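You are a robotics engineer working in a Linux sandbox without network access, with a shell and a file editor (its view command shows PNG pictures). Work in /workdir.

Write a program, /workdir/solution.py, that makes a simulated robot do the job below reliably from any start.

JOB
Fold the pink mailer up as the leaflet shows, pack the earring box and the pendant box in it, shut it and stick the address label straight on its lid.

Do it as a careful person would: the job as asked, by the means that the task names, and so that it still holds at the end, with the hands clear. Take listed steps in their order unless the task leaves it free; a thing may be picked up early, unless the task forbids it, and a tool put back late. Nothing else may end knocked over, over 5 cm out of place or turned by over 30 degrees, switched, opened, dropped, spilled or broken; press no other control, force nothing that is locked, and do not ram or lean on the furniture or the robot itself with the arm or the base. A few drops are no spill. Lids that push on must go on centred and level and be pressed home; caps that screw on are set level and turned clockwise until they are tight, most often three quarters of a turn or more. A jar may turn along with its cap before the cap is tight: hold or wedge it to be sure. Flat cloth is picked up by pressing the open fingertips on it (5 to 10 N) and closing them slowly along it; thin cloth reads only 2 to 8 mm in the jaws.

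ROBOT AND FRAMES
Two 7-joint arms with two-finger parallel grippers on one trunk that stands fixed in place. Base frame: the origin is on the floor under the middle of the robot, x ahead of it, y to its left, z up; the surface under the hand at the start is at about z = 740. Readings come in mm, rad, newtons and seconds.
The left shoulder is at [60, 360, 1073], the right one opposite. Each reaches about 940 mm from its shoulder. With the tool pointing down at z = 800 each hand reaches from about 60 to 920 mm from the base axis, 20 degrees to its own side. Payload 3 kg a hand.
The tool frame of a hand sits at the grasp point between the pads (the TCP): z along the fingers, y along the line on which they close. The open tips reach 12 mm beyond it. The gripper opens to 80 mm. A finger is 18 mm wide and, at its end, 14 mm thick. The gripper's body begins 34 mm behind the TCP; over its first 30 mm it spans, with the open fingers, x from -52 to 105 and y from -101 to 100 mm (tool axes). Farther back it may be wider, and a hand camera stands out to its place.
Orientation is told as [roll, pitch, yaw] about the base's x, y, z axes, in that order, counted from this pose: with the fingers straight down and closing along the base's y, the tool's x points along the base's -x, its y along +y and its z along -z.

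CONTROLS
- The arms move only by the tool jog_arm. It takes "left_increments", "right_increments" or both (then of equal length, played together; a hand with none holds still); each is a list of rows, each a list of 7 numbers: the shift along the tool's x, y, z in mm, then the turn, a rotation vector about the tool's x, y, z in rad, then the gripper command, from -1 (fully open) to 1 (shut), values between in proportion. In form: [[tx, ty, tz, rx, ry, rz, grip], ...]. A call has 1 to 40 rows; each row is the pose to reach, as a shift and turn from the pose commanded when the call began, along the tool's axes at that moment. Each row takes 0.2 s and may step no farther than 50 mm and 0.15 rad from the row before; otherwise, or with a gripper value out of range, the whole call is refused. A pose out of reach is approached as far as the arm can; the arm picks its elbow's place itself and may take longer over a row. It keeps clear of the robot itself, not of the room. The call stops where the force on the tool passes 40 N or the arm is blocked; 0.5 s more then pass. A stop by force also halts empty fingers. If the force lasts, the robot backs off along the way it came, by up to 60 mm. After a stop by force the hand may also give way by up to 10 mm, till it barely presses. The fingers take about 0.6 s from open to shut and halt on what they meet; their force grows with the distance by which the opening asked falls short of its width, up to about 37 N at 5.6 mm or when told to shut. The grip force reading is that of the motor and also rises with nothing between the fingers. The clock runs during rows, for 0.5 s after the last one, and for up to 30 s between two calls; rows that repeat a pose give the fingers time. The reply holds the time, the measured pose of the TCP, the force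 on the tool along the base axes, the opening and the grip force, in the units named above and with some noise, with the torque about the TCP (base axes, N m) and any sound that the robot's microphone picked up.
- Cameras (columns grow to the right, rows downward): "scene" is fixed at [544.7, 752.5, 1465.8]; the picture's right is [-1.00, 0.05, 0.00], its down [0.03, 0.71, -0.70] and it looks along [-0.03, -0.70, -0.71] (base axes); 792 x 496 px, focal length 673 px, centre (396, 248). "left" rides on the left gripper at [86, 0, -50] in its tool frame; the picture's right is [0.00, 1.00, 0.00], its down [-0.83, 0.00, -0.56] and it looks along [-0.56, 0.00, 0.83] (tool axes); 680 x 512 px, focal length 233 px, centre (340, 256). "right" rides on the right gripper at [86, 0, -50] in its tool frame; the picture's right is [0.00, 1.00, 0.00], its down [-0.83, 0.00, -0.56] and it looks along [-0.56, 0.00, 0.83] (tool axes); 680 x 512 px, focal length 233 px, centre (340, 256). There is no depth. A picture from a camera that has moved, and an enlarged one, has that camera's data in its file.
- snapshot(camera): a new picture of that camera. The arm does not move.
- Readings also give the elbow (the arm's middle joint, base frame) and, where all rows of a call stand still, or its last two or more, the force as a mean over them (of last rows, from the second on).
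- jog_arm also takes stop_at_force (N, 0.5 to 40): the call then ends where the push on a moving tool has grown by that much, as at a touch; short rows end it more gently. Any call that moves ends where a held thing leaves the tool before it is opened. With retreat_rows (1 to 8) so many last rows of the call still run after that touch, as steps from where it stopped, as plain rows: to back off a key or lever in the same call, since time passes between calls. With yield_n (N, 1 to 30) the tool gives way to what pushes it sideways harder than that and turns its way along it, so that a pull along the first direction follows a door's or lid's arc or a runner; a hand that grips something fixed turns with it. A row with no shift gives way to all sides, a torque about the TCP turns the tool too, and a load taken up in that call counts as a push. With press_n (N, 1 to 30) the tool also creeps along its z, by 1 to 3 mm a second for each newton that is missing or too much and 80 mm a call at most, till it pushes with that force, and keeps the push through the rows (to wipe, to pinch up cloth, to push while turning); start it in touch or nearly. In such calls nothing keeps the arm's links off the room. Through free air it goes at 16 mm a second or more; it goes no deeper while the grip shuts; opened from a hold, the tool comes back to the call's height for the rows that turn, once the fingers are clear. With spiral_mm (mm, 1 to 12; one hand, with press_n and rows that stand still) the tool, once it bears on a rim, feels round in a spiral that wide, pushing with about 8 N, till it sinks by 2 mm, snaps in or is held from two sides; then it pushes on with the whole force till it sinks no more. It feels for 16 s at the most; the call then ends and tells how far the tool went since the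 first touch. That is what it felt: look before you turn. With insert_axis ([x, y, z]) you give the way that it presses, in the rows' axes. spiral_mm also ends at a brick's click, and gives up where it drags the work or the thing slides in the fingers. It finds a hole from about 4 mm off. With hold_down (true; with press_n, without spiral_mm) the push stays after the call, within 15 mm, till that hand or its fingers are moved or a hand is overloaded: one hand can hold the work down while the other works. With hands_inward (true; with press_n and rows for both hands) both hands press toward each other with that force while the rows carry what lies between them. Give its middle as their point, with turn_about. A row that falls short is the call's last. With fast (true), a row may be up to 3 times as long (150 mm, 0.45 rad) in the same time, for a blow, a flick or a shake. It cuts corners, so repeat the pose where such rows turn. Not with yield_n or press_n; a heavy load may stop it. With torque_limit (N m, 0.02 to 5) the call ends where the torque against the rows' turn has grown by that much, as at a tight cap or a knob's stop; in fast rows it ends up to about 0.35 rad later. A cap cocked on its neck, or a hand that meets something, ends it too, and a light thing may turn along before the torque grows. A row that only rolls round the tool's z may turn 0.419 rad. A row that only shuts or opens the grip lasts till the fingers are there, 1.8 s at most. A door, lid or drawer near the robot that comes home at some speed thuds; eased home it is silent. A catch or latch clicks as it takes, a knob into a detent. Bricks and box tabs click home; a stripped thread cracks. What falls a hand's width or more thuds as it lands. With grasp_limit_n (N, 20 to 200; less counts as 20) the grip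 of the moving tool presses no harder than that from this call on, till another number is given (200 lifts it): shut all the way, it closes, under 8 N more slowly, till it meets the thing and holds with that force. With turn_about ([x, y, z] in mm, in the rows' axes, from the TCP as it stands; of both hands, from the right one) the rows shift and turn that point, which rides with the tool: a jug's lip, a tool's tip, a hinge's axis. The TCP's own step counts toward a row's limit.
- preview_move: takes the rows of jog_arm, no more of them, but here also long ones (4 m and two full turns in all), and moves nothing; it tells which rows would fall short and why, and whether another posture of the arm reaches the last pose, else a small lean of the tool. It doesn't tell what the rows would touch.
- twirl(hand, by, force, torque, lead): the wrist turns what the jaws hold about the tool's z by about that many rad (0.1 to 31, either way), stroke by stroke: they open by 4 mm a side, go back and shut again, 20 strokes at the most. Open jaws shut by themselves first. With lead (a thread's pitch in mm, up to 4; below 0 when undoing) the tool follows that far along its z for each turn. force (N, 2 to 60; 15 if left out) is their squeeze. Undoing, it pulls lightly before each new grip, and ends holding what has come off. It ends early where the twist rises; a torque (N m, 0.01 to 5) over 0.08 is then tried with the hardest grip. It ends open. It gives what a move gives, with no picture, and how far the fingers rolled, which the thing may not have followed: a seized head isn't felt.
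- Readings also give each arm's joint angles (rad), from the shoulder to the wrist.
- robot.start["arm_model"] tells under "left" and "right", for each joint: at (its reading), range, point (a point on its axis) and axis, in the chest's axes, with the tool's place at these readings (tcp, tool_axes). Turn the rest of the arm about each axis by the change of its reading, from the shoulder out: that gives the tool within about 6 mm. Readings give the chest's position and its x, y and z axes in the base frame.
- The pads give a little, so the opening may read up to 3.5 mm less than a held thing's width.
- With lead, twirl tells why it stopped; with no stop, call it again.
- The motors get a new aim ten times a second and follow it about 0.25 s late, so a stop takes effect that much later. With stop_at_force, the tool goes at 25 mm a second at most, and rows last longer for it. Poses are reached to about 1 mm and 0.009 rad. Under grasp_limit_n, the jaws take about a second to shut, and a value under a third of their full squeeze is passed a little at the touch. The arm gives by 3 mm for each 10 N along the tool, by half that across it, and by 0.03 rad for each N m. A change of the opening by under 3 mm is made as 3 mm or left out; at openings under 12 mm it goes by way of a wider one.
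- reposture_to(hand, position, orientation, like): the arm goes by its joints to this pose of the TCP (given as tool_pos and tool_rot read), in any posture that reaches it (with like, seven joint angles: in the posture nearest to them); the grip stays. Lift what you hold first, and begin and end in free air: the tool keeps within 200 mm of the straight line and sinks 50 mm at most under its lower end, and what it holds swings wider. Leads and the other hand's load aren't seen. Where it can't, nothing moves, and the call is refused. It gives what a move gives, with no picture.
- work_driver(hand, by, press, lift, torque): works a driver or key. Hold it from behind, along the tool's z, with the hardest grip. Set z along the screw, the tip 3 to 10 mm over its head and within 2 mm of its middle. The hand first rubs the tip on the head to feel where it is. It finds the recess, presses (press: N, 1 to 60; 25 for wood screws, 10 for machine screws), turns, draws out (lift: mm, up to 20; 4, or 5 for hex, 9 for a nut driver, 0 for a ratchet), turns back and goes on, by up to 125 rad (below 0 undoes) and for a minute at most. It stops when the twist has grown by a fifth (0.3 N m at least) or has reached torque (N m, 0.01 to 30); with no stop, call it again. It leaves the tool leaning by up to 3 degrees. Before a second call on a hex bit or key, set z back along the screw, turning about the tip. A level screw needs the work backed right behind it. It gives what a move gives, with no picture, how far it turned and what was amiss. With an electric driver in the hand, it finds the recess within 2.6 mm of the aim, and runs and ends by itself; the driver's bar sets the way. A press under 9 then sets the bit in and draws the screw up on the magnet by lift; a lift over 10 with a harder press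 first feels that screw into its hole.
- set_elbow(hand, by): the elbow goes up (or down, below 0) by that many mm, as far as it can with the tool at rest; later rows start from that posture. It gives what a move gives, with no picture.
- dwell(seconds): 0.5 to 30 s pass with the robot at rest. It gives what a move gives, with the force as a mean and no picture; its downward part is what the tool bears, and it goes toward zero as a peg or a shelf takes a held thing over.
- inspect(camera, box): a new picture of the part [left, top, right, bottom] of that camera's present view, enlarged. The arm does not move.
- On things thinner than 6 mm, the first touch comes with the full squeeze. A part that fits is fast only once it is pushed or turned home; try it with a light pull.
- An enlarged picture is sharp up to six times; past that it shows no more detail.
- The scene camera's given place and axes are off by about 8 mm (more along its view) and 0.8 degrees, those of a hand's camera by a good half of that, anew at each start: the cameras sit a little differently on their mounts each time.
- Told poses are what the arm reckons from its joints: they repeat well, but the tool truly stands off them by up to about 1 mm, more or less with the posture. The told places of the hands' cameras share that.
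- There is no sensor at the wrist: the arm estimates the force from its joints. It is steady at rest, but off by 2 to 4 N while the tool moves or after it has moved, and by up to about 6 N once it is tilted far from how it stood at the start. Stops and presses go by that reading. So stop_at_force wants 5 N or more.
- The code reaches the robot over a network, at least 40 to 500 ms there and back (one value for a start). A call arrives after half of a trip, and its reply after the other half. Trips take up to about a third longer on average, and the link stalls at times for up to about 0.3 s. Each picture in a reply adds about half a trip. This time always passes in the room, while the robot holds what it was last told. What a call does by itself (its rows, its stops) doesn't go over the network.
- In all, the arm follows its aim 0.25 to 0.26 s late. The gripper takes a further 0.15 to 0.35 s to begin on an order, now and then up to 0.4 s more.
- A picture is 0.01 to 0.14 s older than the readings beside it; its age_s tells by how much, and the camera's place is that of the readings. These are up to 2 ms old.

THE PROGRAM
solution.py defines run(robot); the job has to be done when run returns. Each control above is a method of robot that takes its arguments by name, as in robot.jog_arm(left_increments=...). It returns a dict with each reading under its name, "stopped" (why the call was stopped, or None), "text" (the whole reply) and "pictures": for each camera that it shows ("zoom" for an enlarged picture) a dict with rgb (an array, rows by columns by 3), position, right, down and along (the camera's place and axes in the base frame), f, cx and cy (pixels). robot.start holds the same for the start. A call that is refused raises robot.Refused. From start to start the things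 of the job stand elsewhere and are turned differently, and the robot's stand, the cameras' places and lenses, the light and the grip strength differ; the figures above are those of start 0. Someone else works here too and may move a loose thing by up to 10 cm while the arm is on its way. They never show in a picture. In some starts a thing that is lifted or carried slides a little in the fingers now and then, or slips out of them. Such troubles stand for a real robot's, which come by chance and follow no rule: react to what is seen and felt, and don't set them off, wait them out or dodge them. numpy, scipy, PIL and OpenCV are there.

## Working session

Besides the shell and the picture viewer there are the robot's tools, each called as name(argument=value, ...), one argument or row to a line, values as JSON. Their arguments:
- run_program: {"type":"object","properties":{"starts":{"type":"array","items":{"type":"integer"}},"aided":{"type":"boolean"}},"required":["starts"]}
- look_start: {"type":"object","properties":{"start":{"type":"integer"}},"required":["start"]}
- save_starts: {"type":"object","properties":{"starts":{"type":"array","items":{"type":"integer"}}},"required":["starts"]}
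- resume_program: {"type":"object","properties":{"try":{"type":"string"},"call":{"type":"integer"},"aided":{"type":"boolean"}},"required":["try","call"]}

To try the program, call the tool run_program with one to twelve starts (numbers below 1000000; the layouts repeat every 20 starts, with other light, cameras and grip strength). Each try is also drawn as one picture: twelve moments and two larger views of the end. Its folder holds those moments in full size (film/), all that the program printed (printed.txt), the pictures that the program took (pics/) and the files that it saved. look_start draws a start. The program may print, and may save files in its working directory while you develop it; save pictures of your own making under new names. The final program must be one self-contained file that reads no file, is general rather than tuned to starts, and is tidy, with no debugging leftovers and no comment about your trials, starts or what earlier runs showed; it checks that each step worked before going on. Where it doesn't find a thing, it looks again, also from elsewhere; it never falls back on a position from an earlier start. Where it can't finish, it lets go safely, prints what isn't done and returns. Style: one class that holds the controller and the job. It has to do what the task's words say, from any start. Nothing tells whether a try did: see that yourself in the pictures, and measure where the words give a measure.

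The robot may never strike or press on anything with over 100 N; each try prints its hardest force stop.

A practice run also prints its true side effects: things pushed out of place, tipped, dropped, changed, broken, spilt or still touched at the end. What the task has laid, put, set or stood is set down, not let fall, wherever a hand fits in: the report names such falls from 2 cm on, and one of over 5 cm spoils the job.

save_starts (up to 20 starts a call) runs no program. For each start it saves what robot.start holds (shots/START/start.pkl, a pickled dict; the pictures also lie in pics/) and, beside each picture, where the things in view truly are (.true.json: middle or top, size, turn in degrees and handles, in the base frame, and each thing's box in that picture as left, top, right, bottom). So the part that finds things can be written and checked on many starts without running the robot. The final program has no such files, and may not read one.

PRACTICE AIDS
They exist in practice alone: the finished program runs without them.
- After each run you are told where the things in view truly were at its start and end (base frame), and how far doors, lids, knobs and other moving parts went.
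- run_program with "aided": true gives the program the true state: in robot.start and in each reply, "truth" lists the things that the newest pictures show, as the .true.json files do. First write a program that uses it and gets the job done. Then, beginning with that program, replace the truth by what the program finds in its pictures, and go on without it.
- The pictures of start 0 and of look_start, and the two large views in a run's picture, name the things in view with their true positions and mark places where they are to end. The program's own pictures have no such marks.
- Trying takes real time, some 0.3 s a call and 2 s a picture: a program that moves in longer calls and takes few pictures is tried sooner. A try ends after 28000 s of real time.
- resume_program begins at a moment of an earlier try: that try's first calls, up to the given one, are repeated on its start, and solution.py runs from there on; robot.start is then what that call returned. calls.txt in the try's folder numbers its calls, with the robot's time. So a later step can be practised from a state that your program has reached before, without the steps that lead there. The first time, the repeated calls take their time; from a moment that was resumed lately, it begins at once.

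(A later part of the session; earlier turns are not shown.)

```bash
cd /workdir; ls; cat mk2; wc -l src/*.py; cat src/d_job.py
```

```text
base.py
dry.py
gd.py
geo.py
k
kin.py
lg
lg2
lv
mk
mk2
pics
ps.py
runs
shots
solution.py
src
start0
tmp
vis.py
vv.py
#!/usr/bin/env python3
"""./mk2 final | ./mk2 [LAST] | ./mk2 RUN_START FIRST [LAST]"""
import sys,pickle,glob
src=''.join(open(f).read() for f in sorted(glob.glob('src/[a-d]_*.py'))); a=sys.argv[1:]
X=''
if a[:1]==['x']: a=a[1:]; X=open('/tmp/x.py').read()
if a!=['final']:
    r,first,last=None,0,99
    if len(a)==1: last=int(a[0])
    elif a:
        run,st=a[0].split('_'); d=f'runs/{int(run):03d}_start{st}'; first=int(a[1]); r=pickle.load(open(d+'/states.pkl','rb'))[first]; print('resume',d[5:],'call',r[0])
        if len(a)>2: last=int(a[2])
    src+=f'\nRESUME={r!r}\nFIRST,LAST={first},{last}\n'+open('src/dev.py').read()+X
compile(src,'s','exec'); open('solution.py','w').write(src)
  197 src/a_head.py
  223 src/b_vision.py
  149 src/c_poses.py
  852 src/d_job.py
   98 src/dev.py
 1519 total
# ---------------------------------------------------------------- the job

class Job:
    RAISE_PLACE = (517, 30, -80)
    ROLL_PLACE = (460, 80, -105)
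    PACK_PLACE = (520, 30, -90)

    def __init__(self, robot):
        self.robot = robot
        self.reading = robot.start
        self.aim = {hand: self.measured(hand) for hand in (LEFT, RIGHT)}
        self.gap = {LEFT: 80, RIGHT: 80}
        self.mounts = {LEFT: np.zeros(6), RIGHT: np.zeros(6)}
        self.backgrounds = {}
        self.mailer = {}
        self.fold_place = None
        self.failures = self.clicks = 0     # both count from the beginning of a step
        self.packed = []            # how far right of the tray's middle the packed boxes lie
        self.taken_from = {}        # for each hand that carries something, the frame and pose to put it back
        self.work_at(0, 0, FACING)

    def steps(self):
        """Each step's name, its action and the creases that it bends."""
        walls = {side: [part(side, name) for name in WALL_PARTS] for side in HAND}
        back = ["base", "back wall", "right back ear"]
        return [
            ("find the mailer", self.survey, []),
            ("draw the mailer near", self.draw_near, []),
            ("fold the front wall up", self.fold_front_wall, ["front wall", "left front ear", "right front ear"]),
            ("fold the right front ear in", partial(self.fold_front_ear, 1), ["front wall", "right front ear"]),
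            ("fold the right back ear in", partial(self.fold_back_ear, 1), ["right back ear"]),
            ("fold the left front ear in", partial(self.fold_front_ear, -1), ["front wall", "left front ear"]),
            ("fold the left back ear in", partial(self.fold_back_ear, -1), ["left back ear"]),
            ("crease the left wall", self.crease_left_wall, walls[-1]),
            ("crease the back wall", self.crease_back_wall, back),
            ("raise the back wall and lock the left wall", self.lock_left_wall, back + walls[-1]),
            ("turn the right back ear in again", self.refold_back_ear, ["right back ear"]),
            ("lock the right wall", self.lock_right_wall, walls[1]),
            ("set the tray square", self.set_square, []),
            ("pack the pendant box", partial(self.pack, PENDANT_BOX), []),
            ("pack the earring box", partial(self.pack, EARRING_BOX), []),
            ("fold the tuck flap and right lid wing", self.fold_tuck_and_wing, ["lid", "tuck flap", "right lid wing"]),
            ("fold the left lid wing", self.fold_left_wing, ["lid", "tuck flap", "left lid wing"]),
            ("shut the lid", self.shut_lid, ["lid", "tuck flap"]),
            ("stick the label on", self.stick_label, []),
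            ("press the label down", self.press_label, []),
        ]

    def run(self):
        steps = self.steps()
        for number, step in enumerate(steps):
            if not self.attempt(*step):
                self.let_go()
                print("Not done:", "; ".join(name for name, *_ in steps[number:]))
                return
        print("The mailer is folded, packed, shut and labelled.")

    def attempt(self, name, action, creases):
        self.failures = self.clicks = 0
        while self.failures < 4:
            try:
                if self.failures:
                    self.recover(creases)
                action()
                return True
            except (Trouble, self.robot.Refused) as trouble:
                print(f"Could not {name}: {trouble}")
                self.failures += 1
        return False

    def recover(self, creases):
        """Let go of all but the label, and see from both sides where the mailer is and how its creases stand."""
        self.let_go(keep=[RIGHT])
        if self.fold_place is None:
            return
        views = [self.view(hand) for hand in (LEFT, RIGHT)]
        for _ in range(2):
            self.mailer = self.measure(views, {key: self.mailer.get(key, 0) for key in creases})[0]
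        self.work_on(self.mailer)
        if self.mailer.get("left outer wall", 0) < 10 and self.way_to(self.fold_place) > 20:
            self.draw_near()

    def let_go(self, keep=()):
        """Put back what is carried, back the open hands out along their fingers and park them."""
        for hand in (LEFT, RIGHT):
            self.aim[hand] = self.measured(hand)
            with suppress(Trouble, self.robot.Refused):
                if hand in self.taken_from and hand not in keep:
                    self.put_back(hand)
                if hand not in self.taken_from:
                    self.grip(hand, np.clip(self.reading[f"{hand}_finger_gap"] + 6, 26, 80), grasp_limit_n=200)
                back = -self.aim[hand][1][:, 2] @ self.axes
                self.shift(hand, 15 * back, step=3)
                self.shift(hand, 50 * back, step=12)
        for side, hand in HAND.items():
            with suppress(Trouble, self.robot.Refused):
                self.rise(hand, 240 if self.mailer.get("back wall", 0) > 40 else 150)
            with suppress(Trouble, self.robot.Refused):
                self.park(side)

    def put_back(self, hand):
        place, tip, axes = self.taken_from.pop(hand)
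        self.rise(hand, tip[2] + 75)
        self.work_on(place)
        self.go(hand, tip + 75 * Z, axes, step=20)
        self.go(hand, tip + 15 * Z, step=10)
        self.go(hand, tip + 2 * Z, step=2)

    # ---- moving

    def work_at(self, x, y, yaw):
        self.origin, self.axes = vec(x, y, TABLE), turn(Z, yaw)

    def work_on(self, state):
        self.work_at(state["x"], state["y"], state["yaw"])

    def measured(self, hand):
        """The fingertips' place and the tool axes in the base frame."""
        axes = Rotation.from_euler("xyz", self.reading[f"{hand}_tool_rot"]).as_matrix() @ FLAT_TOOL
        return vec(*self.reading[f"{hand}_tool_pos"]) + TIP * axes[:, 2], axes

    def tip(self, hand):
        return (self.aim[hand][0] - self.origin) @ self.axes

    def local(self, state):
        """A thing's middle in the working frame."""
        return (middle(state) - self.origin) @ self.axes

    def state_at(self, point):
        """The state of a thing that lies square to the mailer at a point of the working frame."""
        return dict(zip("xyz", self.origin + self.axes @ point), yaw=self.mailer["yaw"])

    def give(self, hand):
        """How far the fingertips are pushed off their aim."""
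        return (self.measured(hand)[0] - self.aim[hand][0]) @ self.axes

    def hear(self, reading):
        self.reading = reading
        for hand in self.aim:
            if f"({hand} hand)" in (reading["stopped"] or ""):
                self.aim[hand] = self.measured(hand)
        self.clicks += sum(line.count("click") for line in reading["text"].splitlines() if "heard" in line)

    def wait(self, seconds):
        self.hear(self.robot.dwell(seconds=seconds))

    def follow(self, hand, poses, step=30, **options):
        """Move through poses of the working frame in rows of at most step mm; long rows are for free air."""
        targets = [(*self.aim[hand], self.gap[hand])]
        for tip, axes, *gap in poses:
            self.gap[hand] = gap[0] if gap else self.gap[hand]
            axes = targets[-1][1] if axes is None else self.axes @ axes
            targets += between(hand, targets[-1], (self.origin + self.axes @ tip, axes, self.gap[hand]), step)
        self.play(hand, targets[1:], **options)
        if np.linalg.norm(targets[-1][0] - targets[-2][0]) > 7:
            self.settle(hand)

    def play(self, hand, targets, **options):
        """Send targets of the base frame as rows; slow rows are taken up again after a jolt."""
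        jolts = 0
        while targets:
            batch, (tip, axes) = targets[:40], self.aim[hand]
            rows = [np.r_[(t - TIP * a[:, 2] - tip) @ axes + TIP * Z, Rotation.from_matrix(axes.T @ a).as_rotvec(),
                          1 - gap / 40].tolist() for t, a, gap in batch]
            self.hear(self.robot.jog_arm(**{f"{hand}_increments": rows}, **options))
            self.aim[hand], done = batch[-1][:2], len(batch)
            stopped = self.reading["stopped"]
            short = re.search(r"row (\d+):.*?short by ([\d.]+) mm", self.reading["text"])
            if stopped:
                self.aim[hand] = self.measured(hand)
                row = re.search(r"row (\d+)", stopped)
                done = int(row[1]) - 1 if row else len(batch) - 1
                if "left the tool" not in stopped:
                    jolts += 1
                    if jolts > 2 or np.linalg.norm(np.diff([[0] * 7] + rows, axis=0)[done, :3]) > 10:
                        raise Stopped(f"the {hand} hand was {stopped}")
                    done = min(range(done, max(done - 10, -1), -1),
                               key=lambda k: round(np.linalg.norm(batch[k][0] - self.aim[hand][0])))
            elif short:
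                self.aim[hand], done = self.measured(hand), int(short[1])
                if float(short[2]) > 12:
                    raise Trouble(f"the {hand} hand falls {short[2]} mm short")
            targets = targets[done:]
            if targets:
                targets[:1] = between(hand, self.aim[hand], targets[0], 45)

    def settle(self, hand):
        """An arm that has given way under a load keeps that offset; take it out while the hand is free."""
        (tip, axes), (real_tip, real_axes) = self.aim[hand], self.measured(hand)
        turned = Rotation.from_matrix(axes.T @ real_axes).magnitude() > 0.012
        if turned or np.linalg.norm(real_tip - tip) > 1.8:
            self.aim[hand] = real_tip, real_axes if turned else axes
            self.follow(hand, [((tip - self.origin) @ self.axes, self.axes.T @ axes)], step=5)

    def go(self, hand, tip, axes=None, gap=None, step=30, **options):
        self.follow(hand, [(vec(*tip), axes, self.gap[hand] if gap is None else gap)], step, **options)

    def shift(self, hand, by, step=30, **options):
        self.go(hand, self.tip(hand) + by, step=step, **options)

    def grip(self, hand, gap, **options):
        self.follow(hand, [(self.tip(hand), None, gap)] * 3, **options)

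    def pinch(self, hand, thickness=3):
        """Shut the fingers on card and make sure that it is there."""
        self.grip(hand, 0)
        if not thickness - 2 < self.reading[f"{hand}_finger_gap"] < thickness + 3:
            raise Trouble(f"the {hand} hand has missed the card")

    def press(self, hand, tip):
        """Bear slowly on something, aiming at a point within it; the arm's give sets the force."""
        with suppress(Stopped):
            self.go(hand, tip, step=1.5)

    def rise(self, hand, height=130):
        self.shift(hand, 8 * Z, step=4)
        self.shift(hand, max(12, height - self.tip(hand)[2]) * Z)

    def park(self, side):
        """Hold a hand high over its own side of the table, in a posture that keeps the forearms apart."""
        hand, spot = HAND[side], vec(480, -side * 330, TABLE + 260)
        gap = self.gap[hand] if hand in self.taken_from else 80
        self.go(hand, (spot - self.origin) @ self.axes, self.axes.T @ FLAT_TOOL, gap, step=45)
        if np.abs(self.reading[f"{hand}_joint angles"] - POSTURE).max() > 0.06:
            self.hear(self.robot.reposture_to(hand=hand, position=(spot + TIP * Z).tolist(), orientation=[0, 0, 0],
                                              like=POSTURE.tolist()))

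    def hold_down(self, hand, u, v, lean, depth, hover=100):
        """Pin the card to the table with the open fingertips, the hand leaning toward the back."""
        if self.way_to(self.fold_place) > 45:
            raise Trouble("the mailer has moved off its place")
        axes = turn(X, -lean) @ DOWN
        self.follow(hand, [(vec(u, v, z + sink(axes)), axes, 80) for z in (hover, 7)])
        self.go(hand, (u, v, sink(axes) - depth), step=1.5)

    def haul(self, hand, poses, place):
        """Go through poses on the mailer while taking it along to a place."""
        start = vec(*(self.mailer[key] for key in ("x", "y", "yaw")))
        moved = []
        for number, (tip, axes) in enumerate(poses, 1):
            x, y, yaw = start + (place - start) * number / len(poses)
            frame = turn(Z, yaw)
            moved.append(((vec(x, y, TABLE) + frame @ tip - self.origin) @ self.axes, self.axes.T @ frame @ axes))
        self.follow(hand, moved)
        self.mailer.update(zip(("x", "y", "yaw"), place))
        self.work_on(self.mailer)

    def way_to(self, place):
        """How far the mailer is from a place, in mm, with a degree counting as three."""
        x, y, yaw = place
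        return max(np.hypot(x - self.mailer["x"], y - self.mailer["y"]), 3 * abs(yaw - self.mailer["yaw"]))

    # ---- looking

    def view(self, hand):
        """A picture from a hand at rest, with the corrected camera and the part that the hands leave free."""
        self.wait(0.5)
        picture = self.robot.snapshot(camera=hand)["pictures"][hand]
        view = dict(camera=hand, f=picture["f"], centre=vec(picture["cx"], picture["cy"]) - 0.5,
                    told=(vec(*picture["position"]), np.c_[picture["right"], picture["down"], picture["along"]]),
                    log=np.log(np.float32(picture["rgb"]) + 8))
        mount(view, self.mounts[hand])
        hands = [body for each in self.aim for body in
                 hand_solids(*self.measured(each), self.reading[f"{each}_finger_gap"])[:5 if each == hand else 7]]
        view["free"] = np.pad(1 - draw(view, hands)[4:-4, 4:-4], 4)
        if hand not in self.backgrounds:
            table = project(view, np.stack(np.meshgrid(range(380, 860, 8), range(-520, 520, 8), [TABLE]), -1)[:, :, 0])
            self.backgrounds[hand] = np.median(sample(view["log"], table)[sample(view["free"], table) > 0.9], 0)
        view["background"] = self.backgrounds[hand]
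        return view

    def measure(self, views, expected):
        """Fit the mailer to views; expected gives the angles of hinges that may have changed much."""
        guess = {**self.mailer, **expected}
< truncated lines 318-575 >
...0, 110, 135), DOWN, gap=30)
        self.look(RIGHT)
        wall, ear = max(0, self.angle("back wall") + self.angle("base")), self.angle("right back ear")
        self.follow(RIGHT, [back_ear_pinch(grip, wall, ear, 60)])
        self.follow(RIGHT, [back_ear_pinch(grip, wall, ear)], step=12)
        self.pinch(RIGHT)
        return wall, ear

    def crease_back_wall(self):
        """Give the back wall's crease a first bend; the lid's weight then tips the base up."""
        wall, ear = self.take_back_ear(EAR_TIP)
        self.follow(RIGHT, [back_ear_pinch(EAR_TIP, a, ear) for a in span(wall, 60, 2)])
        self.wait(5)
        self.follow(RIGHT, [back_ear_pinch(EAR_TIP, a, ear) for a in span(60, 2, 4)])
        self.grip(RIGHT, 30)
        self.follow(RIGHT, [back_ear_pinch(EAR_TIP, 2, ear, 70)], step=15)
        self.go(RIGHT, (130, 70, 150), DOWN)
        self.look(RIGHT, {"base": -25, "back wall": 25})
        self.require("back wall", 15)

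    def lock_left_wall(self):
        """Raise the back wall by its right ear, and hold it while the left wall is rolled over both ears."""
        wall, ear = self.take_back_ear(EAR_TOP)
        free = max(wall, min(50, self.angle("back wall")))
        self.haul(RIGHT, [back_ear_pinch(EAR_TOP, a, ear) for a in np.linspace(wall, free, 20)], self.RAISE_PLACE)
        self.follow(RIGHT, [back_ear_pinch(EAR_TOP, a, np.interp(a, [40, 75], [ear, 48])) for a in span(free, 90, 2.5)])
        self.mailer.pop("base", None)
        self.go(LEFT, (-170, -10, 140), gap=80)
        self.look(LEFT, {"back wall": 90, "right back ear": 48})
        self.require("back wall", 80)
        self.push_wall(-1)
        self.squeeze_wall(-1, -8)
        self.grip(RIGHT, 30)
        self.follow(RIGHT, [back_ear_pinch(EAR_TOP, 90, 48, 60)], step=10)

    def hold_left_wall(self):
        if self.gap[LEFT] == 0:
            return
        self.park(-1)
        self.go(LEFT, (-150, -30, 130), DOWN)
        self.look(LEFT)
        self.go(LEFT, (-79.7, -38, 100), turn(X, 15) @ DOWN, gap=30)
        self.go(LEFT, (-79.7, -46, 68))
        self.go(LEFT, (-79.7, -38, 38), step=8)
        self.pinch(LEFT, 9.5)
        self.go(LEFT, (-79.7, -38, 35.5), step=1)

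    def carry(self, place, roll=0):
        """Slide the mailer to a place by its left wall, and keep hold of that."""
        self.hold_left_wall()
        axes = turn(X, 15) @ DOWN
        if self.way_to(place) > 8:
            self.haul(LEFT, [(vec(-79.7, -38, 38), axes)] * int(self.way_to(place) / 5 + 2), place)
        self.go(LEFT, (-79.7, -38, 35.5), turn(Y, roll) @ axes, step=1)

    def refold_back_ear(self):
        self.go(RIGHT, (190, -20, 150), DOWN, gap=80)
        self.look(RIGHT, {"right back ear": 65})
        self.carry(self.ROLL_PLACE, roll=1)
        self.go(RIGHT, (190, -20, 150), DOWN)
        self.look(RIGHT)
        now = self.angle("right back ear")
        tip, axes, gap = back_ear_push(now, 6)
        self.follow(RIGHT, [(tip + (25, -20, 50), axes, gap), (tip + (20, 0, 0), axes)])
        self.go(RIGHT, tip, step=5)
        self.follow(RIGHT, [back_ear_push(a) for a in span(now + 5, 145, 5)])
        self.wait(6)
        self.follow(RIGHT, [back_ear_push(a) for a in span(145, 65, 10)])
        self.shift(RIGHT, vec(30, -10, 60))
        self.go(RIGHT, (190, -20, 150), DOWN)
        self.look(RIGHT, {"right back ear": 86})
        self.require("right back ear", 78)

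    def lock_right_wall(self):
        self.carry(self.ROLL_PLACE, roll=1)
        self.go(RIGHT, (200, 0, 130), DOWN, gap=0)
        self.look(RIGHT, {part(1, name): self.angle(part(1, name)) for name in WALL_PARTS if self.failures})
        if self.angle("right outer wall") < 25:
            self.curl_wall(1)
            self.roll_wall(1, [(0, 28, 50), *ROLL[1:]], -5, 0)
        else:
            self.push_wall(1)
        self.squeeze_wall(1, -5)
        self.mailer.update({part(side, name): 90 for side in HAND for name in ("front ear", "back ear")})

    def set_square(self):
        self.go(RIGHT, (280, -40, 200), DOWN)
        self.carry(self.PACK_PLACE)
        self.grip(LEFT, 30)
        self.rise(LEFT, 130)
        self.go(LEFT, (-120, -70, 130), DOWN, gap=80)
        self.look(LEFT, {"front wall": 90, "back wall": 90, "lid": 0})

    # ---- packing

    def pick(self, box):
        """Lift a jewellery box by its long sides, off the board or the table."""
        state = self.close_in(LEFT, box, BOARD_HEIGHT + BOX_LID_HEIGHT,
                              [(520, 320, 200), (620, 300, 260), (450, 400, 260)],
                              [[(vec(0, -6, 110), DOWN, box["width"] + 24)], [(vec(0, -6, 55), None)]], z=5)
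        floor = BOARD_HEIGHT if state["z"] - TABLE - BOX_LID_HEIGHT > BOARD_HEIGHT / 2 else 0
        self.go(LEFT, (0, -6, floor + 28), step=8)
        self.go(LEFT, (0, -6, floor + 7), step=3)
        self.grip(LEFT, 0, grasp_limit_n=20)
        self.taken_from[LEFT] = state, self.tip(LEFT), DOWN
        self.require_held(box)
        self.shift(LEFT, 12 * Z, step=4)
        self.go(LEFT, (0, -6, 88), step=20)
        self.require_held(box)

    def require_held(self, box):
        if abs(self.reading["left_finger_gap"] - box["width"]) > 5:
            if self.reading["left_finger_gap"] < 10:
                del self.taken_from[LEFT]
            raise Trouble(f"the {box['name']} is not between the fingers")

    def put_in(self, box, u):
        """Bring the held box over the front wall and set it down so far right of the tray's middle."""
        for hovers in ([(-190, -60)], [(-150, -100), (u, -100), (u, -30)]):
            self.work_on(self.mailer)
            self.follow(LEFT, [(vec(*hover, 88), DOWN) for hover in hovers], step=20)
            self.require_held(box)
            self.look(LEFT)
        held = self.find(LEFT, box, self.state_at(self.tip(LEFT) + (0, 6, 5)), 20, z=5, base=10)
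        if held is None:
            raise Trouble(f"the {box['name']} is not seen in the hand")
        v = min(1, 2 - (self.local(held) - self.tip(LEFT))[1])
        self.go(LEFT, (u, v, 84), DOWN, step=10)
        self.go(LEFT, (u, v, 35), step=8)
        self.go(LEFT, (u, v, 22), step=2)
        self.grip(LEFT, box["width"] + 3, grasp_limit_n=200)
        del self.taken_from[LEFT]
        self.go(LEFT, (u, v, 80), step=15)

    def seen_inside(self, box, u):
        """Look into the tray for a box, and note where it lies."""
        self.go(LEFT, (u, -10, 110), DOWN, gap=80)
        lying = self.find(LEFT, box, self.state_at((u, 2, 3 + BOX_LID_HEIGHT)), 80)
        self.follow(LEFT, [(vec(u - 20, -50, 130), None), (vec(-190, -60, 130), None)])
        inside = lying is not None and (np.abs(self.local(lying)[:2]) < (60, 40)).all()
        if inside:
            self.packed.append(self.local(lying)[0])
        return inside

    def pack(self, box):
        u = -24 if any(other > 0 for other in self.packed) else 25
        if self.failures:
            self.go(LEFT, (-190, -60, 130), DOWN)
            self.go(LEFT, (u - 20, -50, 130))
            if self.seen_inside(box, u):
                return
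        self.pick(box)
        self.put_in(box, u)
        if not self.seen_inside(box, u):
            raise Trouble(f"the {box['name']} is not seen in the mailer")

    # ---- shutting

    def fold_wing(self, side):
        hand = HAND[side]
        tip, axes, gap = wing_push(side, 0)
        self.follow(hand, [(tip + (side * 50, 20, 65), axes, gap), (tip + 12 * Y, axes)])
        self.go(hand, tip, step=3)
        self.follow(hand, [wing_push(side, a) for a in span(5, 161, 5)])
        self.wait(6)
        self.follow(hand, [wing_push(side, a) for a in span(150, 80, 10)])
        self.shift(hand, vec(side * 80, 0, 60))

    def check_flaps(self, side):
        """Look down on the upright lid, so that its wings stand out against the table."""
        self.go(LEFT, (-230, -10, 200), turn(Y, -20) @ tool(-Z, -X), gap=80)
        self.go(RIGHT, (0, 10, 260), DOWN, gap=80)
        self.look(RIGHT, {part(side, "lid wing"): 92, "tuck flap": 58})
        self.require(part(side, "lid wing"), 84)

    def fold_tuck_and_wing(self):
        for side in HAND:
            self.park(side)
        self.go(LEFT, (-170, -60, 130), DOWN)
        self.look(LEFT)
        self.follow(LEFT, [(vec(-230, -10, 210), DOWN), (*lid_corner_pinch(70), 30)])
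        self.follow(LEFT, [lid_corner_pinch()], step=10)
        self.pinch(LEFT)
        tip, axes, gap = tuck_push(0)
        self.follow(RIGHT, [(vec(260, 60, 260), axes, gap), (tip + (0, 15, 50), axes), (tip + 12 * Y, axes)])
        self.go(RIGHT, tip, step=3)
        self.follow(RIGHT, [tuck_push(a) for a in span(4, 116, 4)])
        self.wait(6)
        self.follow(RIGHT, [tuck_push(a) for a in span(110, 50, 8)])
        self.go(RIGHT, (200, 60, 260))
        self.fold_wing(1)
        self.go(RIGHT, (200, 10, 260), DOWN)
        self.grip(LEFT, 30)
        self.follow(LEFT, [lid_corner_pinch(70)], step=15)
        self.check_flaps(1)
        self.require("tuck flap", 48)

    def fold_left_wing(self):
        self.go(RIGHT, (20, -30, 260), tool(-Z, X), gap=40)
        self.go(LEFT, (-230, -10, 200), turn(Y, -20) @ tool(-Z, -X))
        self.look(LEFT, {"tuck flap": 58})
        tuck = self.angle("tuck flap") - 2
        self.follow(RIGHT, [tuck_pinch(tuck, 60)])
        self.follow(RIGHT, [tuck_pinch(tuck)], step=10)
        self.pinch(RIGHT)
        self.shift(RIGHT, -3 * Z, step=1)
        self.fold_wing(-1)
        self.shift(RIGHT, 3 * Z, step=1)
        self.grip(RIGHT, 40)
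        self.follow(RIGHT, [tuck_pinch(tuck, 50)], step=10)
        self.go(RIGHT, (20, -30, 260), tool(-Z, X))
        self.check_flaps(-1)

    def swing_lid(self):
        """Straddle the lid's front crease, fold the tuck flap under and lead it in behind the front wall."""
        lid, tuck = max(0, self.angle("lid")), self.angle("tuck flap")
        lean, tucked = min(lid, 35), min(lid + 6, 56)
        tip, axes, gap = lid_straddle(lid, tuck - 15, lean)
        self.follow(RIGHT, [(tip + 40 * upright(lean), axes, gap), (tip, axes)], step=20)
        self.follow(RIGHT, [lid_straddle(np.interp(a, [60, 80], [lid, tucked]), a, lean)
                            for a in span(tuck - 12, 90, 3.3)]
                    + [lid_straddle(tucked, *key) for key in np.linspace((90, lean), (115, tucked - 33), 10)[1:]]
                    + [lid_straddle(a, 115, a - 33) for a in span(tucked + 2, 68, 2)])
        self.follow(RIGHT, [lid_straddle(a, 115, lean, True) for a, lean in np.linspace((68, 35), (72, 0), 10)]
                    + [lid_straddle(a, 115, 0, True) for a in span(72, 91, 1.5)])
        self.wait(3)
        self.rise(RIGHT, 90)

    def shut_lid(self):
        self.go(LEFT, (-230, -10, 200), turn(Y, -20) @ tool(-Z, -X), gap=80)
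        self.go(RIGHT, (0, 0, 260), tool(-Z, X))
        if self.angle("lid") < 70:
            self.look(LEFT, {"tuck flap": 58})
            self.swing_lid()
        self.mailer.update({"lid": 90, "tuck flap": 92, "left lid wing": 92, "right lid wing": 92})
        self.go(RIGHT, (0, -35, 105), gap=0)
        self.go(RIGHT, (0, -35, 67), step=6)
        self.go(RIGHT, (0, -35, 57), step=1)
        self.rise(RIGHT, 200)
        self.park(1)
        self.go(LEFT, (-170, -20, 110))
        self.look(LEFT, {"lid": 90})
        self.require("lid", 86)
        self.go(LEFT, (-200, 0, 250), DOWN)
        self.park(-1)

    # ---- the label

    def peel_label(self):
        """Pinch the end of the label that stands out of the feeder and draw it up and off."""
        pinch = vec(-8, -27, FEEDER_HEIGHT + 7)
        outside = pinch + 70 * LABEL_AWAY
        state = self.close_in(RIGHT, LABEL, FEEDER_HEIGHT, [(520, -320, 240), (600, -300, 280), (450, -400, 280)],
                              [[(vec(0, 30, 170), DOWN, 80)],
                               [(outside + 60 * Z, LABEL_AXES, 40), (outside - 8 * Z, LABEL_AXES)]])
        self.go(RIGHT, pinch, LABEL_AXES, step=8)
        self.grip(RIGHT, 0)
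        self.taken_from[RIGHT] = state, pinch + 30 * Z, LABEL_AXES
        self.shift(RIGHT, vec(0, 8, 56), step=2)
        self.shift(RIGHT, 30 * Z, step=5)

    def label_slip(self):
        """How the label lies in the right hand's pinch, as the left camera sees it."""
        tip, axes = self.measured(RIGHT)
        axes = axes @ LABEL_AXES.T @ LABEL_TILT
        for aside in (0, 25, -50):
            self.shift(LEFT, aside * X)
            view = seen_in(self.view(LEFT), tip + axes @ LABEL_HOLD, axes)
            slip = locate(view, LOOSE_LABEL, dict(x=0, y=0, z=0, yaw=0), 25, base=3)
            if slip:
                return slip
        del self.taken_from[RIGHT]
        raise Trouble("the label is not seen in the hand")

    def stick_label(self):
        """Touch the label's free end to the lid, bend it down, pin it with the left hand and let go of it."""
        self.work_on(self.mailer)
        self.go(LEFT, (-60, 130, 230), tool(-Z, Y), gap=80, step=45)
        if RIGHT not in self.taken_from:
            self.peel_label()
        self.work_on(self.mailer)
        self.go(LEFT, (LABEL_PLACE, 90, 200))
        self.look(LEFT)
        self.follow(RIGHT, [(vec(LABEL_PLACE - 8, -7, z), LABEL_AXES) for z in (170, 130)], step=20)
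        self.look(LEFT)
        slip = self.label_slip()
        path = [label_pinch(vec(LABEL_PLACE - 8, v, z), slip)
                for v, z in ((-7, 125), (-7, 112), (-15, 102), (-20.5, 93), (-24, 85), (-25.5, 79.5))]
        self.follow(RIGHT, path, step=2)
        axes = turn(X, -26) @ tool(-Z, Y)
        self.follow(LEFT, [(vec(LABEL_PLACE, 80, 150), axes, 0), (vec(LABEL_PLACE, 60, 130), axes),
                           (vec(LABEL_PLACE, 23, 74), axes)])
        self.press(LEFT, (LABEL_PLACE, 23, 62.5))
        self.follow(RIGHT, [(self.tip(RIGHT) + (0, 3.2, 3.8), None, 16)] * 3)
        del self.taken_from[RIGHT]
        self.shift(RIGHT, vec(-8, -28, 0), step=1.5)
        self.shift(RIGHT, vec(-10, -20, 15), step=5)
        self.go(RIGHT, (0, -120, 200))
        self.go(LEFT, (LABEL_PLACE, 23, 80), step=5)
        self.go(LEFT, (-100, 100, 170))
        self.go(RIGHT, (150, -60, 240))
        self.park(1)

    def press_label(self):
        self.go(LEFT, (LABEL_PLACE, 40, 170), tool(-Z, Y), gap=80)
        self.look(LEFT)
        for v in (12, -4, -18, -31):
            self.go(LEFT, (LABEL_PLACE, v, 80), tool(-Z, Y), gap=0)
            self.go(LEFT, (LABEL_PLACE, v, 67), step=5)
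            self.press(LEFT, (LABEL_PLACE, v, 58))
            self.go(LEFT, (LABEL_PLACE, v, 80), step=8)
        self.go(LEFT, (LABEL_PLACE, 40, 170), gap=80)
        self.look(LEFT)
        label = self.find(LEFT, LOOSE_LABEL, self.state_at((LABEL_PLACE, 0, LID_HEIGHT)), 40)
        self.park(-1)
        if label is None or abs(label["yaw"] - self.mailer["yaw"]) > 8:
            raise Trouble("the label is not seen straight on the lid")


def run(robot):
    Job(robot).run()
```

```bash
cd /workdir; sed -n 240,510p src/d_job.py
```

```text
        for number, (tip, axes) in enumerate(poses, 1):
            x, y, yaw = start + (place - start) * number / len(poses)
            frame = turn(Z, yaw)
            moved.append(((vec(x, y, TABLE) + frame @ tip - self.origin) @ self.axes, self.axes.T @ frame @ axes))
        self.follow(hand, moved)
        self.mailer.update(zip(("x", "y", "yaw"), place))
        self.work_on(self.mailer)

    def way_to(self, place):
        """How far the mailer is from a place, in mm, with a degree counting as three."""
        x, y, yaw = place
        return max(np.hypot(x - self.mailer["x"], y - self.mailer["y"]), 3 * abs(yaw - self.mailer["yaw"]))

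    # ---- looking

    def view(self, hand):
        """A picture from a hand at rest, with the corrected camera and the part that the hands leave free."""
        self.wait(0.5)
        picture = self.robot.snapshot(camera=hand)["pictures"][hand]
        view = dict(camera=hand, f=picture["f"], centre=vec(picture["cx"], picture["cy"]) - 0.5,
                    told=(vec(*picture["position"]), np.c_[picture["right"], picture["down"], picture["along"]]),
                    log=np.log(np.float32(picture["rgb"]) + 8))
        mount(view, self.mounts[hand])
        hands = [body for each in self.aim for body in
                 hand_solids(*self.measured(each), self.reading[f"{each}_finger_gap"])[:5 if each == hand else 7]]
        view["free"] = np.pad(1 - draw(view, hands)[4:-4, 4:-4], 4)
        if hand not in self.backgrounds:
            table = project(view, np.stack(np.meshgrid(range(380, 860, 8), range(-520, 520, 8), [TABLE]), -1)[:, :, 0])
            self.backgrounds[hand] = np.median(sample(view["log"], table)[sample(view["free"], table) > 0.9], 0)
        view["background"] = self.backgrounds[hand]
        return view

    def measure(self, views, expected):
        """Fit the mailer to views; expected gives the angles of hinges that may have changed much."""
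        guess = {**self.mailer, **expected}
        slack = {key: 3 for key in MAILER["panels"] if key in guess}
        slack.update(dict.fromkeys(expected, 12), x=15, y=15, yaw=6)
        state, doubt, share = fit(views, MAILER, guess, slack)
        if share < 0.6:
            guess = search(views[-1], MAILER, guess, 130, np.arange(-45, 46, 3))
            state, doubt, share = best_fit((state, doubt, share), fit(views, MAILER, guess, slack))
        state.update(expected)
        for key in expected:
            state[key] = scan(views, MAILER, state, key, range(*HINGE_RANGES.get(key, (0, 125)), 3))
        return fit(views, MAILER, state, slack, reaches=(5, 4, 3, 3))

    def look(self, hand, expected=None):
        """Find the mailer anew, from farther up if need be, and work in its frame."""
        for _ in range(3):
            state, doubt, share = self.measure([self.view(hand)], expected or {})
            if share > 0.5 and max(doubt["x"], doubt["y"], doubt["yaw"] * 2) < 1.5:
                self.mailer = state
                self.work_on(state)
                return
            self.shift(hand, 40 * Z)
        raise Trouble("the mailer is not seen as expected")

    def angle(self, crease):
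        return self.mailer.get(crease, 0)

    def require(self, crease, least):
        """Make sure that a crease stays bent so far; before giving up, look at it from elsewhere."""
        if self.angle(crease) < least:
            self.recover([crease])
        if self.angle(crease) < least:
            raise Trouble(f"the {crease} stands at {self.angle(crease):.0f} degrees")

    def survey(self):
        """Find the flat mailer and, from several views of it, the hand cameras' mounting errors."""
        for side in HAND:
            self.park(side)
        self.work_at(0, 0, FACING)
        views, finds = [], []
        ahead, slack = dict(x=550, y=0, z=TABLE + 1.5, yaw=FACING), dict(x=20, y=20, yaw=8)
        for side, hand in HAND.items():
            views.append(self.view(hand))
            self.go(hand, (side * 70, 450, 250), DOWN, step=45)
            views.append(self.view(hand))
            finds.append(fit(views[-1:], MAILER, search(views[-1], MAILER, ahead, 250, np.arange(-180, 180, 4)), slack))
            for u, v, yaw in ((130, 560, 90), (-40, 520, -55)):
                self.go(hand, (side * u, v, 230), turn(Z, side * yaw) @ DOWN, step=45)
                views.append(self.view(hand))
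            self.park(side)
        self.mailer, _, share = fit(views, MAILER, best_fit(*finds)[0], slack, self.mounts)
        if share < 0.6:
            raise Trouble("the views of the flat mailer do not agree")
        self.fold_place = vec(table_edge(views) + 74, -4, FACING + 7)
        self.work_on(self.mailer)

    def find(self, hand, thing, guess, reach, **slack):
        return locate(self.view(hand), thing, guess, reach, **slack)

    def close_in(self, hand, thing, height, viewpoints, hovers, **slack):
        """Find a thing from one of the viewpoints, then come near by the hovers while it is seen to lie still."""
        for x, y, z in viewpoints:
            self.work_at(x, y, FACING)
            self.go(hand, (0, 0, z), DOWN, gap=80, step=45)
            state, reached = self.find(hand, thing, dict(x=x + 30, y=y, z=TABLE + height, yaw=FACING), 250), 0
            for _ in range(8):
                if state is None:
                    break
                self.work_on(state)
                if reached == len(hovers):
                    return state
                self.follow(hand, hovers[reached])
                before, state = state, self.find(hand, thing, state, 130, **slack)
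                reached += 1
                if state is None or np.hypot(state["x"] - before["x"], state["y"] - before["y"]) > 10:
                    self.shift(hand, max(0, z - 50 - self.tip(hand)[2]) * Z)
                    reached = 0
        raise Trouble(f"the {thing['name']} is not found")

    # ---- folding the tray

    def draw_near(self):
        """Slide the blank square to the table's edge, pressing on the wall top that lies farther from it."""
        side = 1 if self.mailer["yaw"] > FACING else -1
        hand, place = HAND[side], self.fold_place
        axes = turn(Y, -side * 20) @ tool(-Z, side * X)
        spot = vec(side * 155, 0, sink(axes) - 0.5)
        for _ in range(5):
            self.go(hand, (side * 110, 0, 150), turn(Y, side * 20) @ axes, gap=80, step=45)
            self.look(hand)
            way = self.way_to(place)
            if way < 6:
                self.park(side)
                return
            self.follow(hand, [(spot + 60 * Z, axes), (spot + 8 * Z, axes)])
            self.go(hand, spot, step=1.5)
            here = vec(*(self.mailer[key] for key in ("x", "y", "yaw")))
            self.haul(hand, [(spot, axes)] * int(way / 3 + 1), here + (place - here) * 1.12)
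            self.rise(hand, 60)
        raise Trouble("the mailer does not follow the hand")

    def feel_edge(self, hand, at, reach, low, preload):
        """Close in on a flat flap's edge till it pushes the finger back by preload; returns the flap's reach."""
        outward, out = at(1, 0)[0] - at(0, 0)[0], reach - preload
        for _ in range(5):
            self.follow(hand, [at(out, low)], step=2)
            give = self.give(hand) @ outward
            if give > preload - 0.6:
                return out + give
            out -= max(1, preload - give)
        raise Trouble("no edge is felt")

    def lift_edge(self, hand, at, now, reach, bite, preload, relief, angle, hover=80):
        """Bear on a flap's edge with a finger and swing the flap up; returns its reach."""
        bite, preload = bite + 0.3 * self.failures, preload + 0.3 * self.failures
        self.follow(hand, [at(reach + 6, hover), at(reach + 6, 5)])
        self.follow(hand, [at(reach + 6, 1.5 - bite)], step=2)
        if now < 8:
            reach = self.feel_edge(hand, at, reach, 1.5 - bite, preload)
        self.follow(hand, [at(*flap_arc(reach - preload * max(0, 1 - a / 50) + relief * min(a / 90, 1), bite, a)
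                              + (0, 1.5 * max(0, 1 - a / 30))) for a in [1.5, 3, 5, 7.5, *span(10, angle, 3.5)]])
        return reach

    def fold_front_wall(self):
        self.go(LEFT, (-130, -70, 120), tool(-Z, -X), gap=0, step=45)
        self.go(RIGHT, (85, 26, 130), DOWN, step=45)
        self.look(RIGHT)
        self.hold_down(RIGHT, 85, 26, 8, 4.5)
        at = finger_face(vec(-63, -54, 0), -Y, -X, -7)
        reach = self.lift_edge(LEFT, at, self.angle("front wall"), 61, 10, 1.4, 0, 156, hover=50)
        self.wait(7)
        self.follow(LEFT, [at(*flap_arc(reach, 10, a)) for a in span(151, 70, 6)])
        self.rise(LEFT)
        self.rise(RIGHT)
        self.look(LEFT, {"front wall": 86, "left front ear": -15, "right front ear": -15})
        self.require("front wall", 80)

    def fold_front_ear(self, side):
        hand, other, ear = HAND[side], HAND[-side], part(side, "front ear")
        self.go(hand, (side * 160, -54, 130))
        self.go(other, (-side * 60, 165, 130), DOWN)
        self.go(hand, (side * 120, -10, 130), tool(-Z, side * X), gap=36)
        self.look(hand, {ear: self.angle(ear)})
        self.hold_down(other, -side * 60, 168, 4, 3)
        wall, now = self.angle("front wall"), self.angle(ear)
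        self.follow(hand, [front_ear_pinch(side, wall, now, 56)])
        self.follow(hand, [front_ear_pinch(side, wall, now)], step=12)
        self.pinch(hand)
        self.follow(hand, [front_ear_pinch(side, 87, a) for a in span(now, 150, 5.5)])
        self.wait(6)
        self.follow(hand, [front_ear_pinch(side, 87, a) for a in span(150, 90, 6)])
        self.grip(hand, 30)
        self.follow(hand, [front_ear_pinch(side, 87, 90, 56)])
        self.rise(other)
        self.go(hand, (side * 70, -10, 115))
        self.look(hand, {ear: 86, "front wall": 86})
        self.go(hand, (side * 170, 0, 130), DOWN)
        self.require(ear, 80)

    def fold_back_ear(self, side):
        hand, other, ear = HAND[side], HAND[-side], part(side, "back ear")
        self.go(other, (-side * 116, 26, 130))
        self.go(hand, (side * 110, 83, 130), DOWN, gap=80)
        self.look(hand)
        self.hold_down(other, -side * 116, 26, 4, 4.5)
        reach = 50
        if self.angle(ear) < 14:
            at = finger_face(vec(side * 80, 83, 0), side * X, -Y, -2.5, 80)
            reach = self.lift_edge(hand, at, self.angle(ear), reach, 1.5, 3.2, 1, 46)
            self.wait(1)
            self.shift(hand, vec(side * 15, 0, 0), step=5)
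        at = finger_face(vec(side * 80, 83, 0), side * X, -Y, 0, 46)
        self.follow(hand, [at(reach + 4, 30), at(reach + 4, 8)], step=10)
        most = 140 if side > 0 else 150
        self.follow(hand, [at(*flap_arc(reach, 11, a)) for a in span(20, most, 4.5)])
        self.wait(6)
        self.follow(hand, [at(*flap_arc(reach, 11, a)) for a in span(most - 5, 70, 8)])
        self.rise(hand, 110)
        self.go(hand, (side * 70, 130, 120))
        self.look(hand, {ear: 0.58 * most})
        self.go(hand, (side * 170, 40, 130))
        self.rise(other)
        self.require(ear, 0.58 * most - 7)

    def curl(self, side):
        return self.angle(part(side, "wall top")) + self.angle(part(side, "inner wall"))

    def curl_wall(self, side):
        """Bend an inner wall up so that a pad can get under its edge."""
        hand = HAND[side]
        if self.curl(side) < 17:
            at = finger_face(vec(side * 147.3, 0, 0), side * X, -Y, 2)
            self.lift_edge(hand, at, self.curl(side), 63, 2, 2.6, 3, 66)
            self.wait(4)
            self.shift(hand, vec(side * 45, 0, 10), step=8)
            self.rise(hand, 100)
            self.look(hand, {part(side, "wall top"): 22, part(side, "inner wall"): 5})
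        if self.curl(side) < 17:
            raise Trouble(f"the {hand} inner wall stays flat")

    def roll_wall(self, side, keys, v, pitch):
        hand = HAND[side]
        tip, axes, gap = roll_pose(side, *keys[0], v, pitch, out=8)
        self.follow(hand, [(tip + 70 * Z, axes, gap), (tip, axes)])
        self.follow(hand, [roll_pose(side, *keys[0], v, pitch)], step=2)
        self.follow(hand, roll_path(side, keys, v, pitch))

    def crease_left_wall(self):
        """Roll the left wall once while the back wall still lies flat, so that it stays hooked over."""
        self.go(RIGHT, (116, 26, 130), DOWN, gap=80)
        self.go(LEFT, (-200, 0, 130), DOWN, gap=0)
        self.look(LEFT)
        self.hold_down(RIGHT, 116, 26, 4, 4.5)
        self.curl_wall(-1)
        self.roll_wall(-1, ROLL, -12, 6)
        self.wait(6)
        self.follow(LEFT, roll_path(-1, ROLL[:2:-1], -12, 6))
        self.rise(LEFT, 135)
        self.rise(RIGHT)
        self.go(LEFT, (-170, 15, 140), DOWN)
        self.look(LEFT, {"left outer wall": 50, "left wall top": 55, "left inner wall": 25})
        self.require("left outer wall", 38)

    def push_wall(self, side):
        """Push a wall that is already hooked over upright, and bring its inner wall down between the fingers."""
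        hand, now = HAND[side], min(50, self.angle(part(side, "outer wall")))
        tip, axes, gap = wall_push(side, now, 54, 80, 24, out=10)
        self.follow(hand, [(tip + (side * 20, 0, 70), axes, gap), (tip + (side * 3, 0, 10), axes)])
        self.go(hand, tip, step=4)
        keys = [(54, 80, 24), (54, 52, 24), (46, 48, 19), (36, 44, 10), (30, 34, 4), (25, 28, 0)]
        self.follow(hand, [wall_push(side, a, *keys[0]) for a in span(now - 2, 90, 3)])
        self.follow(hand, [wall_push(side, 90, *key) for first, last in zip(keys, keys[1:])
                           for key in np.linspace(first, last, 6)[1:]])

    def squeeze_wall(self, side, v):
        """Squeeze a rolled wall low down till its tabs are over their slots, and press them in with the palm.

        Leaning the hand outward lifts an inner wall whose edge is wedged on the floor.
```

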